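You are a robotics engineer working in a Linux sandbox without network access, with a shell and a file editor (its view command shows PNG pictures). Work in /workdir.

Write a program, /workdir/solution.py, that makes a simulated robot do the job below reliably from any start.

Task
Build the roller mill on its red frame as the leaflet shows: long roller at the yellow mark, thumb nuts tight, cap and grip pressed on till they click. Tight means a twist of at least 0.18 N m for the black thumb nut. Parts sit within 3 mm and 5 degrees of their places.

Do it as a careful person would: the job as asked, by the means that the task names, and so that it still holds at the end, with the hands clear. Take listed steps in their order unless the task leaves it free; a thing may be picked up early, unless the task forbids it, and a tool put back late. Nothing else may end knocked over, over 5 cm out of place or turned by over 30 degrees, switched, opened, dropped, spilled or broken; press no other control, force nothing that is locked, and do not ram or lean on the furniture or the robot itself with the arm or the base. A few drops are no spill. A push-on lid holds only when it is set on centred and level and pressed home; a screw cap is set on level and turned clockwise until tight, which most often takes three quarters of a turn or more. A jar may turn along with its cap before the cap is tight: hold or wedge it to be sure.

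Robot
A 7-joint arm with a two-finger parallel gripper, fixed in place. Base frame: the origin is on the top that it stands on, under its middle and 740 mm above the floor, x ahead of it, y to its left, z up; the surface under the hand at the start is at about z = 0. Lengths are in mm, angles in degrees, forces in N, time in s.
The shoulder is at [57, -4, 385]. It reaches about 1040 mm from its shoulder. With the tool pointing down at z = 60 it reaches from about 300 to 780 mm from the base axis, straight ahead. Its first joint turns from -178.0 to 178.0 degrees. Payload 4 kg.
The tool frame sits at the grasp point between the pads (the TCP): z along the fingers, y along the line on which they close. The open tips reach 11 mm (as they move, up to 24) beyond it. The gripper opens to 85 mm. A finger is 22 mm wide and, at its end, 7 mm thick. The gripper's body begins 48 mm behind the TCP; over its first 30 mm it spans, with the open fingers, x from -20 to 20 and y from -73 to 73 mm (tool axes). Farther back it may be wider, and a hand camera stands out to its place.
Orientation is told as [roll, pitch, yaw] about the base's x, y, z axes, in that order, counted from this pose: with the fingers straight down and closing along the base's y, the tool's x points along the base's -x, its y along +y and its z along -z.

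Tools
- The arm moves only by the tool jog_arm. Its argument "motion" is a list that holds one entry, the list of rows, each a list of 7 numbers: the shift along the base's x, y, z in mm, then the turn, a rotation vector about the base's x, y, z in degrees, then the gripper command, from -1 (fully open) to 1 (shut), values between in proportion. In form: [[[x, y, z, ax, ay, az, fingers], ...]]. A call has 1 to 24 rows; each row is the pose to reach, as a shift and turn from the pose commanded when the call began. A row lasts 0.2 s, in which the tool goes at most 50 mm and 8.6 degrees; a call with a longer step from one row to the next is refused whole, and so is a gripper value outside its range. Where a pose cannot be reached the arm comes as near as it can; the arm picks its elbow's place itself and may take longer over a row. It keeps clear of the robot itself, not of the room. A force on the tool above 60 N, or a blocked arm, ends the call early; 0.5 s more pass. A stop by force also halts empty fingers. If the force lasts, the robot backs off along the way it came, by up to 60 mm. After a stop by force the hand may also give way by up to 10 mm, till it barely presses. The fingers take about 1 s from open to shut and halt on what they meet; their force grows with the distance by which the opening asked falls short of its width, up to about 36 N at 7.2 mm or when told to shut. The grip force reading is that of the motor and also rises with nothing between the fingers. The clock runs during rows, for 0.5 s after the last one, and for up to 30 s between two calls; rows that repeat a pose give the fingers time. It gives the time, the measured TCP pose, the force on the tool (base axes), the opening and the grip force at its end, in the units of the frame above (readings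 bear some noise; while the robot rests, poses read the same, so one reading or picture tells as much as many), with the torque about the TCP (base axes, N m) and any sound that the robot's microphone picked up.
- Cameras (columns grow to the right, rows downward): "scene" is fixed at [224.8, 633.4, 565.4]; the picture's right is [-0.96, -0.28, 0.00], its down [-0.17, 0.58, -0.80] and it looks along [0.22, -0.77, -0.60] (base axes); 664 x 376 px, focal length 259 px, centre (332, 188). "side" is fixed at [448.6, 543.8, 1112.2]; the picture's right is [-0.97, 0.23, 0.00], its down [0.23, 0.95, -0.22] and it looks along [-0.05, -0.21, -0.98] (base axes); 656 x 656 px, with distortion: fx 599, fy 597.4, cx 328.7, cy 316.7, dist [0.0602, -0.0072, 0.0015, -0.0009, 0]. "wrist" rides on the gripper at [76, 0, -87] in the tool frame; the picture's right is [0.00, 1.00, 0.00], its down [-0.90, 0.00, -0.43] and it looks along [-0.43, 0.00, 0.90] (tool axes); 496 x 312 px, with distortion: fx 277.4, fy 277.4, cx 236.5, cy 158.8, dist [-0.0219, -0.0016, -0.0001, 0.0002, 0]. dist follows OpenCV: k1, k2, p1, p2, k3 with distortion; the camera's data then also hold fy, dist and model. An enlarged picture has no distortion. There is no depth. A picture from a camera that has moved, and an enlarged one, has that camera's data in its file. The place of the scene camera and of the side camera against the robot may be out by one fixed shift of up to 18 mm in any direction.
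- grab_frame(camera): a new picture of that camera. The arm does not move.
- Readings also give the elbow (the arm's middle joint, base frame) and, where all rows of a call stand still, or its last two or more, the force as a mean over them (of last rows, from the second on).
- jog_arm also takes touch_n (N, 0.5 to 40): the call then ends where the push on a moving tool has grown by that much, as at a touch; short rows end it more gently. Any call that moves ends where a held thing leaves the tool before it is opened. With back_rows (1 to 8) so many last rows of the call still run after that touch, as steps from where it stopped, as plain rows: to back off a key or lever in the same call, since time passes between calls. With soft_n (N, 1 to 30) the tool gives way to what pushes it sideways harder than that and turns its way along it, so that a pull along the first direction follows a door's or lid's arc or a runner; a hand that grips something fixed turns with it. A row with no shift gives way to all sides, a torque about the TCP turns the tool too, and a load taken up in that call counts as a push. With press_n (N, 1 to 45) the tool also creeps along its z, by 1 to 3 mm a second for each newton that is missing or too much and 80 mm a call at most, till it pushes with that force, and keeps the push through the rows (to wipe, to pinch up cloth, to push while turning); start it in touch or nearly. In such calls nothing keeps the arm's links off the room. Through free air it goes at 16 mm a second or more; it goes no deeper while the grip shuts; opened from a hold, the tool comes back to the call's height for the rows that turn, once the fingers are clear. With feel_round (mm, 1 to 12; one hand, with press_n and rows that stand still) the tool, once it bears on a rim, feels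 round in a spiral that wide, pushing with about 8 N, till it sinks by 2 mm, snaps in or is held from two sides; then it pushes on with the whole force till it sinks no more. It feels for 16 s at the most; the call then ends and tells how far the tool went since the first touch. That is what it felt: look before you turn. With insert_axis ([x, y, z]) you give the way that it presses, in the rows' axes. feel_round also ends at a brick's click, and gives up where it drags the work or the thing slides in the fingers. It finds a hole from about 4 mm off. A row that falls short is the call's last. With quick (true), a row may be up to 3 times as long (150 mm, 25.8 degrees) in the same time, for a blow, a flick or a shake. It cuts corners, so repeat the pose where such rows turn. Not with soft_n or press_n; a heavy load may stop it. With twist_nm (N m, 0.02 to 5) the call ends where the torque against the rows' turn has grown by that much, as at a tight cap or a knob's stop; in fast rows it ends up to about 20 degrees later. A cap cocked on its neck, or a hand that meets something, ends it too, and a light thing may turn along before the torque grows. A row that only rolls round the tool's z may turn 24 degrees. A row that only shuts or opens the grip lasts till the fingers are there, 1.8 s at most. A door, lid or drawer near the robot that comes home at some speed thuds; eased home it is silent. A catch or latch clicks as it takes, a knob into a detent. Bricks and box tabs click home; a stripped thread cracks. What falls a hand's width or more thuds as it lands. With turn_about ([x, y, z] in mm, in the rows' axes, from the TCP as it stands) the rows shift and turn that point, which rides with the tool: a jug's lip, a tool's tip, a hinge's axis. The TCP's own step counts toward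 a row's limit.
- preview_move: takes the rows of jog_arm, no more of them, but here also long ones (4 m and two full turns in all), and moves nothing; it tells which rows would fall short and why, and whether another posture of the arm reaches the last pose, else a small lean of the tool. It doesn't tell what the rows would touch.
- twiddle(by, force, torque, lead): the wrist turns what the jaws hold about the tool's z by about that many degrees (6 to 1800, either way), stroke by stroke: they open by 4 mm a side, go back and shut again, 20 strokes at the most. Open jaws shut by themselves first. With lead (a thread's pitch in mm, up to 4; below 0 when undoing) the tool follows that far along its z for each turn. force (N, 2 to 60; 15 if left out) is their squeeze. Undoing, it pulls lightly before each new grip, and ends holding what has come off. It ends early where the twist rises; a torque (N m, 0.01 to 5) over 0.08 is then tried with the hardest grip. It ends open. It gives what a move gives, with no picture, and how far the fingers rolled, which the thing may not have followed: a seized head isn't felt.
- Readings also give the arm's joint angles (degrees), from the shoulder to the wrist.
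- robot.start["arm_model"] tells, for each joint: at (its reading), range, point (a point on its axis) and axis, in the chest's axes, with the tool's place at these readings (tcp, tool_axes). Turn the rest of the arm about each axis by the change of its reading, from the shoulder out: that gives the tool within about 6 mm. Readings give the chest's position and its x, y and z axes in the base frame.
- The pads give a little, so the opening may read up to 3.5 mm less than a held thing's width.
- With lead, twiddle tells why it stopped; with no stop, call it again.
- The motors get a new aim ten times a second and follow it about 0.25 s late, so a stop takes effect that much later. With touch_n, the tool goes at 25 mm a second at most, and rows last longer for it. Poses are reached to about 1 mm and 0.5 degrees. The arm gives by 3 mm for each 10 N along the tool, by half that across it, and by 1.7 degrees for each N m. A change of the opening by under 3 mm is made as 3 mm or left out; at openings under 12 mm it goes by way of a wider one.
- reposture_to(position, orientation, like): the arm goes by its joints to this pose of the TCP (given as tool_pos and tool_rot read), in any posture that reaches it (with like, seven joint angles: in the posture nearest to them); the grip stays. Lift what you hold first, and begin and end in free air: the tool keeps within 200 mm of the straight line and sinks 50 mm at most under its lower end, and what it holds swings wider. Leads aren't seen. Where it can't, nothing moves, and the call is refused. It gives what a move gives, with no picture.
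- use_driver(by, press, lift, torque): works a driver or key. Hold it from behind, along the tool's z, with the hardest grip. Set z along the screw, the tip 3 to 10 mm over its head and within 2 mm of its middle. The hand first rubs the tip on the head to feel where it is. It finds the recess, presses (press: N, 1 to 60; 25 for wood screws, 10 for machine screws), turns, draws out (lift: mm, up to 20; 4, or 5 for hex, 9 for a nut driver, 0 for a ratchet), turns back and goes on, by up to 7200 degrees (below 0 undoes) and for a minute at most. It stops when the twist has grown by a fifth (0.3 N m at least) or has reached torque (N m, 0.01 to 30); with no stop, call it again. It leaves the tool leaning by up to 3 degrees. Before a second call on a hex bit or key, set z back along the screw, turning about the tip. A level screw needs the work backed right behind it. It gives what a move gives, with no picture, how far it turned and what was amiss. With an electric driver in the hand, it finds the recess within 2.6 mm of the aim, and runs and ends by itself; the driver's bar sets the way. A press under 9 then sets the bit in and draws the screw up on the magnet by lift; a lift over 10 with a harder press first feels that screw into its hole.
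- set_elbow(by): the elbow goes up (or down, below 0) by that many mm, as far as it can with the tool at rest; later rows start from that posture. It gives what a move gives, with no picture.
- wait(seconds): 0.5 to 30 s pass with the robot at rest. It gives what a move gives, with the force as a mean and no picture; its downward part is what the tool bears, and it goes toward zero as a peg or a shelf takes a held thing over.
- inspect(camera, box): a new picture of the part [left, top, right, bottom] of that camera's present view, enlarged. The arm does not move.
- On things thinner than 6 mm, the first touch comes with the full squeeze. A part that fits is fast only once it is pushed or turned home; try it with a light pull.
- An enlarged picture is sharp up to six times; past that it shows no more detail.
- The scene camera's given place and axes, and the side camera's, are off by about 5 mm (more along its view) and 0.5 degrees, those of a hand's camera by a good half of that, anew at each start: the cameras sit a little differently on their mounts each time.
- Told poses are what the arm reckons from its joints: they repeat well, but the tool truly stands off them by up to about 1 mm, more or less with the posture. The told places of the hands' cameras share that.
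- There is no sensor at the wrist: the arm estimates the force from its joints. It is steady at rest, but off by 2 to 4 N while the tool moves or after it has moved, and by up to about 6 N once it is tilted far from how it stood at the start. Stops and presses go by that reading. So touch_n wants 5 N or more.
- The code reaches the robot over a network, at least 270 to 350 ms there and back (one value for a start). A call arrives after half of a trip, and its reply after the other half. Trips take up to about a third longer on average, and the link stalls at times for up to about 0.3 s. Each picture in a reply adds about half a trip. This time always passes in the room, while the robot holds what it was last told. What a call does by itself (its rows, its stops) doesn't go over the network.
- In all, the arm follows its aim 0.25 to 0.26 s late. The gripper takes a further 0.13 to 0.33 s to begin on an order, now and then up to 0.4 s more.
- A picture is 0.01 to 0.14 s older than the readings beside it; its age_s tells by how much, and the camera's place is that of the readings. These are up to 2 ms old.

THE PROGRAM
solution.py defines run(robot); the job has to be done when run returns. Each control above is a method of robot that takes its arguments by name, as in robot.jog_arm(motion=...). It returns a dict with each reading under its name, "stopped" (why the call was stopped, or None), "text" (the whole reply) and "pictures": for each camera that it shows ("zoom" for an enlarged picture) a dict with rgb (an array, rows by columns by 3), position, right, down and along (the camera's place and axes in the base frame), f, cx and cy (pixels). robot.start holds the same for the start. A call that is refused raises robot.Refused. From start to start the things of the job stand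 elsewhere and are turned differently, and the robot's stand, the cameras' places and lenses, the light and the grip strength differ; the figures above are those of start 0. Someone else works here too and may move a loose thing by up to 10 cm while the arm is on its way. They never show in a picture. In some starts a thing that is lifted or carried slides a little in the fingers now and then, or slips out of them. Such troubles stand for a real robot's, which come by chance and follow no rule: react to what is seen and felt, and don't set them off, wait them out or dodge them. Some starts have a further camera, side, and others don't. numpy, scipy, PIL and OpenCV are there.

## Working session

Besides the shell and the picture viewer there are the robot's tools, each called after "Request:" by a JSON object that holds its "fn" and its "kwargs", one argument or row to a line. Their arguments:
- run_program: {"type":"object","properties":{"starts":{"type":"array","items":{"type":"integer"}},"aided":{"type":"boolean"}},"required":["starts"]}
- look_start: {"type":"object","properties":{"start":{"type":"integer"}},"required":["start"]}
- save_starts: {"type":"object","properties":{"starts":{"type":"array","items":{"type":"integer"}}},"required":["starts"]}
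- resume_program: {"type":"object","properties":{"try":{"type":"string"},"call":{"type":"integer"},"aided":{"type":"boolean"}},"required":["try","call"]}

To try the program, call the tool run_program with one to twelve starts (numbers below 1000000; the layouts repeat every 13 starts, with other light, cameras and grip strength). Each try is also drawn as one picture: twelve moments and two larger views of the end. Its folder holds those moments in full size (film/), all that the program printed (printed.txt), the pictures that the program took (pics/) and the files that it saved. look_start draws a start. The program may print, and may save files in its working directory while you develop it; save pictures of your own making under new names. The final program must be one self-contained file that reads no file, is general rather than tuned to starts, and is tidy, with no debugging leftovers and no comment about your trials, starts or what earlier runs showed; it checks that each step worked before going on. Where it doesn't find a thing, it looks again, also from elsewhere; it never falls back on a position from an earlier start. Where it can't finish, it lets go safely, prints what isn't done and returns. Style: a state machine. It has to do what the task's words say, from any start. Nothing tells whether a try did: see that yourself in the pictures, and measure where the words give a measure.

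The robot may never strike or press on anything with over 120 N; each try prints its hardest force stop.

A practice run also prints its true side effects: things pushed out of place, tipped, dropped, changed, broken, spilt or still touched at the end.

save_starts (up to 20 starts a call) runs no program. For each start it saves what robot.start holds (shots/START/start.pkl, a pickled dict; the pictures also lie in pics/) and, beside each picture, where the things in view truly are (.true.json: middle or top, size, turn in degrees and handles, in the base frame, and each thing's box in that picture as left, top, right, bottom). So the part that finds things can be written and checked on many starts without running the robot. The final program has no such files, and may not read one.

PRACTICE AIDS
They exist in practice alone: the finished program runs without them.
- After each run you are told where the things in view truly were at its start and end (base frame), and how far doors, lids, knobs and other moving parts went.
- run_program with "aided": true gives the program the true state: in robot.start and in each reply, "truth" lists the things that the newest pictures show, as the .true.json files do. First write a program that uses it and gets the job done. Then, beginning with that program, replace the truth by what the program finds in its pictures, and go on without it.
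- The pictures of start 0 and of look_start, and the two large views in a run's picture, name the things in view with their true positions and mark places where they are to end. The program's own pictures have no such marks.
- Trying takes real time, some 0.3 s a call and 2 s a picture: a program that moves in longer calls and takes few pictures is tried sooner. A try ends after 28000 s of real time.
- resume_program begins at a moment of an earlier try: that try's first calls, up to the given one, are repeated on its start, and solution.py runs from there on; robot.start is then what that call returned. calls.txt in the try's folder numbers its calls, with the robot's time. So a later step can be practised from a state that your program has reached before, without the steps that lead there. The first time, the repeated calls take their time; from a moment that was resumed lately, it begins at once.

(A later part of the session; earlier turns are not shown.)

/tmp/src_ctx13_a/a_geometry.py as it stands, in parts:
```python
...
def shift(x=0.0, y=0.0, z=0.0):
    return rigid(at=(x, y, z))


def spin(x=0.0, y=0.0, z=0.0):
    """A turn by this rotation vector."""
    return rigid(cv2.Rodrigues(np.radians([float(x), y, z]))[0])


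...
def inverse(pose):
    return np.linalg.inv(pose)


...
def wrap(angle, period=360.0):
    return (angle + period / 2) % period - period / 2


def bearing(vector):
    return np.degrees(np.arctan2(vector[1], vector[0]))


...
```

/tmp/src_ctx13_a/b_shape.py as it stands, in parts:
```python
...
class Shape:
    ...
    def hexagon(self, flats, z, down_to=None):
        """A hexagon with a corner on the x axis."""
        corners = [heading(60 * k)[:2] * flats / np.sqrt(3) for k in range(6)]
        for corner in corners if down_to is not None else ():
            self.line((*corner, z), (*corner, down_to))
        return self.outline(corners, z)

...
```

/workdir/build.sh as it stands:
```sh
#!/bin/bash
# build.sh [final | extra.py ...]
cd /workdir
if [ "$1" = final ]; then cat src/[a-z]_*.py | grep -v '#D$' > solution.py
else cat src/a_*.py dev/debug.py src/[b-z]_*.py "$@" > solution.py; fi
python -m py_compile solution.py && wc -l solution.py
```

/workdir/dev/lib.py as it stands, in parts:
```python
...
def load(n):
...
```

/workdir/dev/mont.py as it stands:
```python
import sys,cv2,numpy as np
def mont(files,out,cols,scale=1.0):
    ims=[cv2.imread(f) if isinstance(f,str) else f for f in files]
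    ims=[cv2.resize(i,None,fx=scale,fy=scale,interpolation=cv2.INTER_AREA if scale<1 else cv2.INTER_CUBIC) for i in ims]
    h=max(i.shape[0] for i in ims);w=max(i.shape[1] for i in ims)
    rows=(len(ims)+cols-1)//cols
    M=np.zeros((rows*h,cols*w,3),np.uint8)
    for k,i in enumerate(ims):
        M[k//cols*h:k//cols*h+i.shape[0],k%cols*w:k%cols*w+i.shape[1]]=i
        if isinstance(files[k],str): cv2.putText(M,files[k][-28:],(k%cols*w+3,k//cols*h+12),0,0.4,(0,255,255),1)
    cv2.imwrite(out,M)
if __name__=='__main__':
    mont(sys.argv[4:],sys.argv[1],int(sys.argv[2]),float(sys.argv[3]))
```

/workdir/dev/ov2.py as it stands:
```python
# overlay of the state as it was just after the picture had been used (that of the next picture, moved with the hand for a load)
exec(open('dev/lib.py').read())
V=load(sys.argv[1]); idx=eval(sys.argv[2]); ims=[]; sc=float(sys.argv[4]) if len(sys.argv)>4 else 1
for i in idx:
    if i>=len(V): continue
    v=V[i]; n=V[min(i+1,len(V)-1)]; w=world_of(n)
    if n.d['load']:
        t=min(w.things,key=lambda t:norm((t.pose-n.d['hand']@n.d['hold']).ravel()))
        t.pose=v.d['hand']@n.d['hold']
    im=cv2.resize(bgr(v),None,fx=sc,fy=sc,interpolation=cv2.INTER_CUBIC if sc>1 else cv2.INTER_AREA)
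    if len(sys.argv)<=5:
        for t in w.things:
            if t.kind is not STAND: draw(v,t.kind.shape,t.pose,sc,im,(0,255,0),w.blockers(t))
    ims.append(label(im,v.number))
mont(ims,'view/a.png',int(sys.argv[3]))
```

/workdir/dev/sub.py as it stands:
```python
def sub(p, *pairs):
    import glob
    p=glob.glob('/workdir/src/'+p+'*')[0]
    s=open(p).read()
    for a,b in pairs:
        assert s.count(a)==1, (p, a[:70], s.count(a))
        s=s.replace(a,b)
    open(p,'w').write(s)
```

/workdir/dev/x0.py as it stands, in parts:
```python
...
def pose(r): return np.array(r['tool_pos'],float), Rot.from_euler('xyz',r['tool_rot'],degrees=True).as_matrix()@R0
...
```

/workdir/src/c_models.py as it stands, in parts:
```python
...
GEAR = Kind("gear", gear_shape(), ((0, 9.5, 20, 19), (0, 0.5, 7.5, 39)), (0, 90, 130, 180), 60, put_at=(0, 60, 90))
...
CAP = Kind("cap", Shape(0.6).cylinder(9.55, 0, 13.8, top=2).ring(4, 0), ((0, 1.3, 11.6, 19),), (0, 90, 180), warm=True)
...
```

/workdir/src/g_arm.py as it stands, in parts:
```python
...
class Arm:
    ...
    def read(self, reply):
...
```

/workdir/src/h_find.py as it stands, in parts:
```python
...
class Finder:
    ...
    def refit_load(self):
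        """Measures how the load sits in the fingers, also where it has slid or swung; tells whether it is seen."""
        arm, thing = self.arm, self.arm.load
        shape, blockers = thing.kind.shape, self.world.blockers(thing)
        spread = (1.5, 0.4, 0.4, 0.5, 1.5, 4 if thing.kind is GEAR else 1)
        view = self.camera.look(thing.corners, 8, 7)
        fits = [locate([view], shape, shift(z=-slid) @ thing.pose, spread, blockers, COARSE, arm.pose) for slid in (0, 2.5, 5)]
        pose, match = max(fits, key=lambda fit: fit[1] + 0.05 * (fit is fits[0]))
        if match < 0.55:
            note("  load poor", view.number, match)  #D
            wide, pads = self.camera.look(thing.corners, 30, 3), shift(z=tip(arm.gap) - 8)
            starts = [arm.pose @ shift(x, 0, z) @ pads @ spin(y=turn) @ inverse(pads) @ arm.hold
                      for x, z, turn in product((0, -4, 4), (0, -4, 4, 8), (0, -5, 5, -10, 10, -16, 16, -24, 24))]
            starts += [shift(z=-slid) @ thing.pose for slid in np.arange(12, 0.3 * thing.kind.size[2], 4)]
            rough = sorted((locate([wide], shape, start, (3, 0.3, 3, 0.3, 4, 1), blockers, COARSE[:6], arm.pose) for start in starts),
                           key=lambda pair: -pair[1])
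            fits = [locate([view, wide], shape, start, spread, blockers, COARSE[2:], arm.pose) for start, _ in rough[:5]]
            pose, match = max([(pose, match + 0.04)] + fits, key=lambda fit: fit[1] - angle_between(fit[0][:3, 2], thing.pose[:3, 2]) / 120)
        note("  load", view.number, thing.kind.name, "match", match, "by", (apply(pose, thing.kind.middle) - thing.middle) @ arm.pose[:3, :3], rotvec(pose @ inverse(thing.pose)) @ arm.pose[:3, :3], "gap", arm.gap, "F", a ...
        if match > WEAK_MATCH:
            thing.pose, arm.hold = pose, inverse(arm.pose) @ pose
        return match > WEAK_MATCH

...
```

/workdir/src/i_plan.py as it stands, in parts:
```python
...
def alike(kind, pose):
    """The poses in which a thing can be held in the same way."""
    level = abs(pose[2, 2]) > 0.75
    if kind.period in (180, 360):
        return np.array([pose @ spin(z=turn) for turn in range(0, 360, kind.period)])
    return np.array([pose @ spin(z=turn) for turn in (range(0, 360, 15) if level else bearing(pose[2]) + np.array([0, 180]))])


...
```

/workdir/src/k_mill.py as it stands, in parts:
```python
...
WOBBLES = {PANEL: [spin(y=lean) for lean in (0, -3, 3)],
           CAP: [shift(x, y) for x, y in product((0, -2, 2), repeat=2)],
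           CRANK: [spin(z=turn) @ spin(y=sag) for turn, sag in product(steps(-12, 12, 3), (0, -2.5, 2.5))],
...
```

```bash
cd /workdir; grep -v "  read \|settle\|travel\|upended\|STATE \(PLAN\|TAKE\|FIND\)" runs/044_start93/log.txt | awk '/STATE FIT gear on the long/{f=1} /plan crank/{f=0} f' | cut -c1-125 | awk '/lowered to/{n++; if(n>3&&n%5)next} !/lowered to/{n=0} 1' | head -75
```

```text
[1296] STATE FIT gear on the long roller
[1302]   load 168 gear match 0.73 by [-0.03 -0.02  0.02] [0.05 0.03 0.09] gap 18.9 F -1.0
[1303]   mill 169 match 0.65 off home [ 0.33  0.26 -0.39] 0.04
[1304]   sight 170 long roller match 0.71 by [ 0.05 -0.62  0.  ] -0.54
[1316]   lowered to [-0.01  0.3  10.28] above 10.5 F [ 0.5 -0.5  0. ]
[1316]   turn shaft by 27.41
[1325]   lowered to [-0.1   0.38  0.58] above 0 F [ 0.6 -1.1  0.3]
[1329] STATE CHECK gear on the long roller
[1330]   check 172 gear match 0.14 by [-0.38  3.22 -0.12] [0.09 0.14 0.66]
[1333]   mill 173 match 0.84 off home [-0.02 -0.13 -0.26] 0.0
[1334]   check 174 gear match 0.24 by [-0.44 -0.29 -0.49] [ 0.04 -0.06 -1.51]
[1337]   mill 175 match 0.68 off home [ 0.24  0.37 -0.65] -0.04
[1338]   check 176 gear match 0.19 by [-0.47 -0.4   0.05] [-0.19  0.08 -1.25]
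[1338] TROUBLE the gear on the long roller does not sit in its place 
[1338] STATE RECOVER gear on the long roller
[1357]   identify 181 [ 657.38 -185.32   10.  ] [('gear', 90, 0.1), ('gear', 90, 0.08), ('gear', 0, 0.04), ('gear', 130, 0.03
[1394]   identify 190 [ 657.48 -184.64   10.  ] [('gear', 90, 0.06), ('gear', 90, 0.03), ('gear', 0, 0.02), ('gear', 130, 0.0
[1403]   mill 193 match 0.83 off home [ 0.43 -0.22  0.67] -0.05
[1411]   seat search 194 0.73 [-0.38 -0.63  0.71]
[1411]   plan gear [406.53 220.46 133.74] tilt 0.63 lean 0.63 direct Care(wary=6, room=0.8, air=18.0, drops=(0, 1))
[1418]   refit 195 gear match 0.67 by [0.19 0.23 0.  ] [-0.   -0.   -0.08]
[1431]   load 196 gear match 0.66 by [-0.11 -0.03  0.04] [ 0.1   0.15 -0.32] gap 18.9 F -1.2
[1431] STATE FIT gear on the long roller
[1433]   load 197 gear match 0.66 by [-0.04  0.01  0.06] [ 0.06  0.   -0.03] gap 18.9 F -0.7
[1433]   mill 198 match 0.67 off home [ 0.12  0.31 -0.38] 0.03
[1434]   sight 199 long roller match 0.71 by [-0.25 -0.35 -0.  ] -17.62
[1446]   lowered to [ 0.49 -0.09  9.72] above 10.5 F [ 0.  -0.2  0.3]
[1446]   turn shaft by 17.62
[1454]   lowered to [0.05 0.31 0.32] above 0 F [-0.4 -1.5  0.1]
[1458] STATE CHECK gear on the long roller
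[1459]   check 201 gear match 0.66 by [0.13 0.13 0.23] [-0.07  0.1   0.74]
[1460]   plan gear [255.88 355.06   9.96] tilt 0.0 lean 0.0 direct Care(wary=6, room=0.8, air=18.0, drops=(0, 1))
[1463]   refit 202 gear match 0.7 by [-0.08 -0.33 -0.02] [-0.    0.    0.04]
[1470]   load 203 gear match 0.73 by [-0.18  0.01  0.5 ] [-0.13 -0.11 -0.57] gap 18.9 F -0.1
[1470] STATE FIT gear on the short roller
[1475]   load 204 gear match 0.65 by [ 0.11 -0.02 -0.05] [0.07 0.39 0.03] gap 18.9 F -0.4
[1476]   mill 205 match 0.85 off home [ 0.17 -0.12 -0.46] 0.12
[1477]   sight 206 short roller match 0.69 by [ 0.67 -0.25  0.  ] -0.56
[1482]   lowered to [ 0.46  0.14 10.45] above 10.5 F [ 1.1 -0.3  1.3]
[1482]   turn shaft by -13.8
[1509]   lowered to [ 0.39 -0.27  8.05] above 0 F [ 2.8 -0.9  0.5]
[1515]   lowered to [ 0.03 -0.22  7.75] above 0 F [ 3.4 -0.8  1.4]
[1523]   lowered to [ 0.08 -0.03  7.55] above 0 F [ 3.5 -2.1 -0.5]
[1553]   lowered to [ 0.4  -0.08  6.55] above 0 F [ 1.  -0.4  2. ]
[1612]   lowered to [0.47 0.2  6.75] above 0 F [ 0.2 -1.3  0.1]
[1682]   lowered to [-0.07 -0.27  6.75] above 0 F [ 0.5 -1.5 -0.2]
[1720] TROUBLE the part would not go in 
[1720] STATE RECOVER gear on the short roller
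[1733]   load poor 208 0.23
[1738]   load 208 gear match 0.27 by [-0.54 -0.04  0.37] [0.03 0.15 0.51] gap 16.8 F -0.2
[1738] STATE FIT gear on the short roller
[1745]   load poor 210 0.22
[1750]   load 210 gear match 0.26 by [-0.54 -0.06  0.44] [0.09 0.34 0.46] gap 16.8 F -0.9
[1754]   mill 212 match 0.88 off home [ 0.06  0.05 -0.04] 0.02
[1755]   sight 213 short roller match 0.6 by [ 1.47 -0.66  0.  ] -15.62
[1764]   lowered to [-0.07  0.42 16.83] above 10.5 F [-1.4 -1.2  0. ]
[1767]   lowered to [-0.14  0.06 16.83] above 10.5 F [-1.  -0.8  0.7]
[1774]   lowered to [-0.02 -0.15 16.63] above 10.5 F [-0.1 -0.2  0.4]
[1800]   turn shaft by -11.88
[1826]   lowered to [0.47 0.22 7.13] above 0 F [ 0.9 -0.7  0.7]
[1830]   lowered to [ 0.7  -0.21  7.23] above 0 F [-0.3 -1.2  0.7]
[1837]   lowered to [-0.28  0.21  7.03] above 0 F [-0.5 -1.   0.9]
[1869]   lowered to [0.46 0.18 6.73] above 0 F [-0.4 -0.5  0.5]
[1947]   lowered to [ 0.26 -0.53  6.03] above 0 F [ 0.6 -0.3  0.6]
[2024]   lowered to [-0.15 -0.15  6.13] above 0 F [-0.2  0.3  0.8]
[2052] TROUBLE the part would not go in 
[2052] STATE RECOVER gear on the short roller
[2061]   load poor 215 0.24
[2065]   load 215 gear match 0.28 by [-0.85 -0.1   0.26] [0.03 0.18 1.81] gap 16.8 F -0.7
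[2065] STATE PUT_DOWN gear on the short roller
[2074]   load poor 217 0.23
[2078]   load 217 gear match 0.27 by [-0.8  -0.06  0.12] [ 0.1   0.32 -0.84] gap 16.8 F 0.0
[2085]   plan gear [238.46 381.62  10.  ] tilt 0.0 lean 7.5 direct Care(wary=6, room=0.8, air=18.0, drops=(0, 1))
[2087]   refit 219 gear match 0.76 by [ 0.46  0.02 -0.03] [-0.    0.   14.38]
[2093]   load 220 gear match 0.71 by [-0.11  0.    0.58] [-0.04 -0.28  0.22] gap 19.5 F -0.7
```

```bash
cd /workdir; export OMP_NUM_THREADS=1; grep "\[131[0-9]\]\|\[132[0-6]\]" runs/044_start93/log.txt | cut -c1-110 | tail -9;  python dev/ov2.py 44_93 "[168,172,174,201,204,208,210,219,220]" 3 0.9 raw
```

```text
[1310]    read 1727.1 [406.8 220.9 201.4] F [-0.1 -0.6  0.2] gap 18.9  
[1311]    read 1728.4 [406.7 220.8 201.2] F [-0.1 -0.7  0.2] gap 18.9  
[1316]    read 1734.2 [406.6 221.2 168.4] F [ 0.5 -0.5  0. ] gap 18.9  
[1316]   lowered to [-0.01  0.3  10.28] above 10.5 F [ 0.5 -0.5  0. ]
[1316]   turn shaft by 27.41
[1321]    read 1738.3 [406.4 221.  168.2] F [ 0.8 -1.4 -1.4] gap 17.1  
[1322]    read 1739.6 [406.5 220.9 168. ] F [-0.2 -0.3 -0.2] gap 17.1  
[1325]    read 1741.9 [406.6 221.1 158.7] F [ 0.6 -1.1  0.3] gap 17.1  
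[1325]   lowered to [-0.1   0.38  0.58] above 0 F [ 0.6 -1.1  0.3]
```

View /workdir/view/a.png

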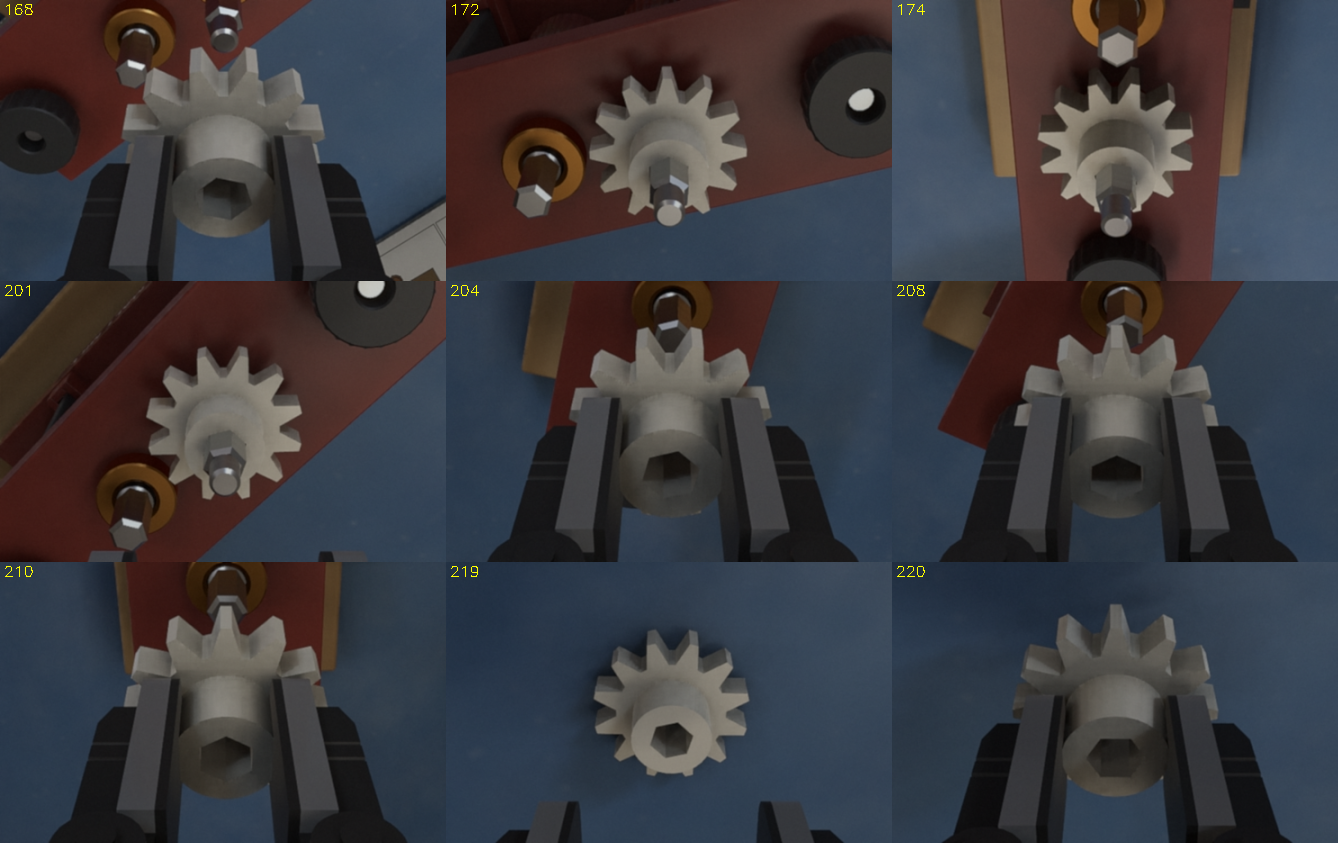

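```bash
cd /workdir; export OMP_NUM_THREADS=1; cat > /tmp/g1.py <<'E'
exec(open('dev/lib.py').read())
import re,collections
R=collections.defaultdict(list); C=collections.Counter(); CH=collections.Counter()
for d in sorted(glob.glob('runs/04[24]_start*')+glob.glob('runs/038_start*')):
    L=open(d+'/log.txt').read().split('\n'); raw=[]
    with open(d+'/views.pkl','rb') as f:
        while True:
            try: x=pickle.load(f); raw.append((x['hold'],x['gap']))
            except EOFError: break
    for k,l in enumerate(L):
        m=re.search(r'load (\d+) gear match ([\d.]+)',l)
        if m and float(m[2])>0.5 and any('STATE FIT' in x for x in L[max(k-12,0):k]):
            hold,gap=raw[int(m[1])]
            a=round(wrap(bearing(inverse(hold)[:3,1]),60)/7.5)*7.5
            gaps=[]
            for x in L[k:]:
                if 'STATE' in x: break
                g=re.search(r'read .* gap ([\d.]+)',x)
                if g and float(g[1])<21: gaps.append(float(g[1]))
            R[a].append(gap)
            if gaps: C[a]+=1; CH[a]+=np.ptp(gaps)>1
for a in sorted(R): print(a,len(R[a]),np.round(np.percentile(R[a],[0,50,100]),1),'changed',CH[a],'of',C[a])
E
python /tmp/g1.py
```

```text
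-30.0 3 [16.7 16.7 16.8] changed 0 of 3
-15.0 9 [18.7 18.8 18.9] changed 2 of 9
0.0 24 [19.4 19.6 19.6] changed 0 of 24
15.0 14 [18.7 18.9 18.9] changed 4 of 14
30.0 9 [16.6 16.8 16.9] changed 0 of 9
```

```bash
cd /workdir; export OMP_NUM_THREADS=1; python - <<'E'
exec(open('dev/sub.py').read())
sub('i_',('''    """The poses in which a thing can be held in the same way."""
    level = abs(pose[2, 2]) > 0.75
''','''    """The poses in which a thing can be held in the same way; a gear's hub stays put only if held square to its hexagon."""
    level, stride = abs(pose[2, 2]) > 0.75, kind.period // 2 or 15
'''),("(range(0, 360, 15) if level else","(range(0, 360, stride) if level else"))
sub('h_',('''            rough = sorted(''','''            starts += [thing.pose @ spin(z=turn) for turn in (-15, 15) if thing.kind is GEAR]
            rough = sorted('''))
sub('k_',('''           CAP: [shift(x, y)''','''           GEAR: [spin(z=turn) for turn in (0, -7.5, 7.5, 15)],
           CAP: [shift(x, y)'''))
E
grep -v "  read \|settle\|travel\|upended\|STATE \(PLAN\|TAKE\|FIND\|REC\)" runs/044_start92/log.txt | awk '/STATE FIT cheek panel at the other/{f=1} /plan long roller/{f=0} f' | cut -c1-125 | head -50; grep -h "check .* cheek panel" runs/04[24]_*/log.txt runs/038_*/log.txt | sed 's/.*\] \[//; s/\]//' | awk '{a=($2<0?-$2:$2); h[int(a*2)/2]++} END{for(k in h) print k, h[k]}' | sort -n | tr '\n' ';'
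```

```text
[358] STATE FIT cheek panel at the other side
[370]   load 67 cheek panel match 0.74 by [ 0.28 -0.02 -0.9 ] [-0.22 -0.59 -0.26] gap 50.0 F -0.6
[371]   mill 68 match 0.81 off home [-0.01  0.31  0.04] 0.0
[372]   sight 69 frame match 0.82 by [-0.17 -0.13  0.  ] 0.0
[376]   lowered to [ 0.23  0.18 -0.1 ] above 0 F [ 1.7 -1.4 -0.1]
[377] STATE CHECK cheek panel at the other side
[379]   check 71 cheek panel match 0.68 by [-2.17 -0.26 -0.34] [-0.06  3.67  0.06]
[385]   mill 72 match 0.7 off home [-0.2  -0.09 -0.24] -0.03
[385]   check 73 cheek panel match 0.68 by [-1.94 -0.11 -0.64] [-0.04  3.54  0.2 ]
[392]   mill 74 match 0.74 off home [ 0.17  0.33 -0.3 ] -0.02
[393]   check 75 cheek panel match 0.86 by [-1.74 -0.32 -0.86] [ 0.06  3.97 -0.03]
[393] TROUBLE the cheek panel at the other side does not sit in its place 
[393]   plan cheek panel [346.9  219.97  65.9 ] tilt 3.98 lean 11.02 direct Care(wary=6, room=0.8, air=18.0, drops=(0, 1))
[400]   refit 76 cheek panel match 0.9 by [ 0.09 -0.01 -0.02] [0.  0.  0.1]
[408]   load 77 cheek panel match 0.89 by [-0.34 -0.05 -0.44] [ 0.05 -0.51 -0.03] gap 50.0 F -0.8
[408] STATE FIT cheek panel at the other side
[411]   load 78 cheek panel match 0.9 by [-0.01 -0.01 -0.01] [-0.01  0.   -0.1 ] gap 50.0 F -1.0
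[412]   mill 79 match 0.85 off home [ 0.61  0.46 -0.32] -0.02
[412]   sight 80 frame match 0.67 by [ 0.06 -0.05  0.  ] 0.0
[418]   lowered to [-0.56 -0.36 -0.45] above 0 F [ 1.5 -0.8  1.2]
[421] STATE CHECK cheek panel at the other side
[422]   check 82 cheek panel match 0.91 by [-2.33 -0.21 -0.73] [-0.03  3.38 -0.17]
[426]   mill 83 match 0.68 off home [ 0.31  0.46 -0.17] -0.09
[427]   check 84 cheek panel match 0.79 by [-2.09 -0.35 -0.52] [-0.1   3.68  0.08]
[431]   mill 85 match 0.76 off home [ 0.35  0.06 -0.07] -0.06
[432]   check 86 cheek panel match 0.81 by [-2.37 -0.12 -0.7 ] [ 0.05  3.05 -0.51]
[432] TROUBLE the cheek panel at the other side does not sit in its place 
[432]   plan cheek panel [346.81 220.16  66.  ] tilt 3.39 lean 11.61 direct Care(wary=6, room=0.8, air=18.0, drops=(0, 1))
[436]   refit 87 cheek panel match 0.91 by [-0.24 -0.17 -0.02] [-0.    0.    0.02]
[445]   load 88 cheek panel match 0.9 by [-0.09 -0.09 -0.49] [ 0.1  -0.33 -0.32] gap 50.0 F -2.3
[445] STATE FIT cheek panel at the other side
[447]   load 89 cheek panel match 0.92 by [-0.01  0.01 -0.04] [0.03 0.06 0.07] gap 50.0 F -1.0
[448]   mill 90 match 0.85 off home [ 0.42  0.06 -0.44] -0.02
[449]   sight 91 frame match 0.69 by [ 0.04 -0.05  0.  ] -0.0
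[456]   lowered to [-0.17 -0.23  0.86] above 0 F [1.4 1.3 0.1]
[458] STATE CHECK cheek panel at the other side
[459]   check 93 cheek panel match 0.69 by [-0.09 -0.22  0.58] [-0.02 -0.08 -0.35]
0 122;0.5 5;2 1;2.5 4;3 13;3.5 8;
```

```bash
cd /workdir; export OMP_NUM_THREADS=1; ./build.sh; timeout 500 python dev/p1.py 44_93 2>&1 | tail -8; df -h /workdir | tail -1
```

```text
2566 solution.py
== start 93
bearing plate            bearin [191. 108.   6.] 0  lean 30 -> 30 drop 0 wary 0 2s legs 1 2
upper bush on the short  bush [816. 357.   9.] 0  lean 22 -> 22 drop 4 wary 1 2s legs 1 1
grip                     grip [ 86. 330.  11.] 90 stage lean 22 -> 68 drop 0 wary 1 2s legs 1 2
/dev/vda        252G   12G   70G  15% /
```

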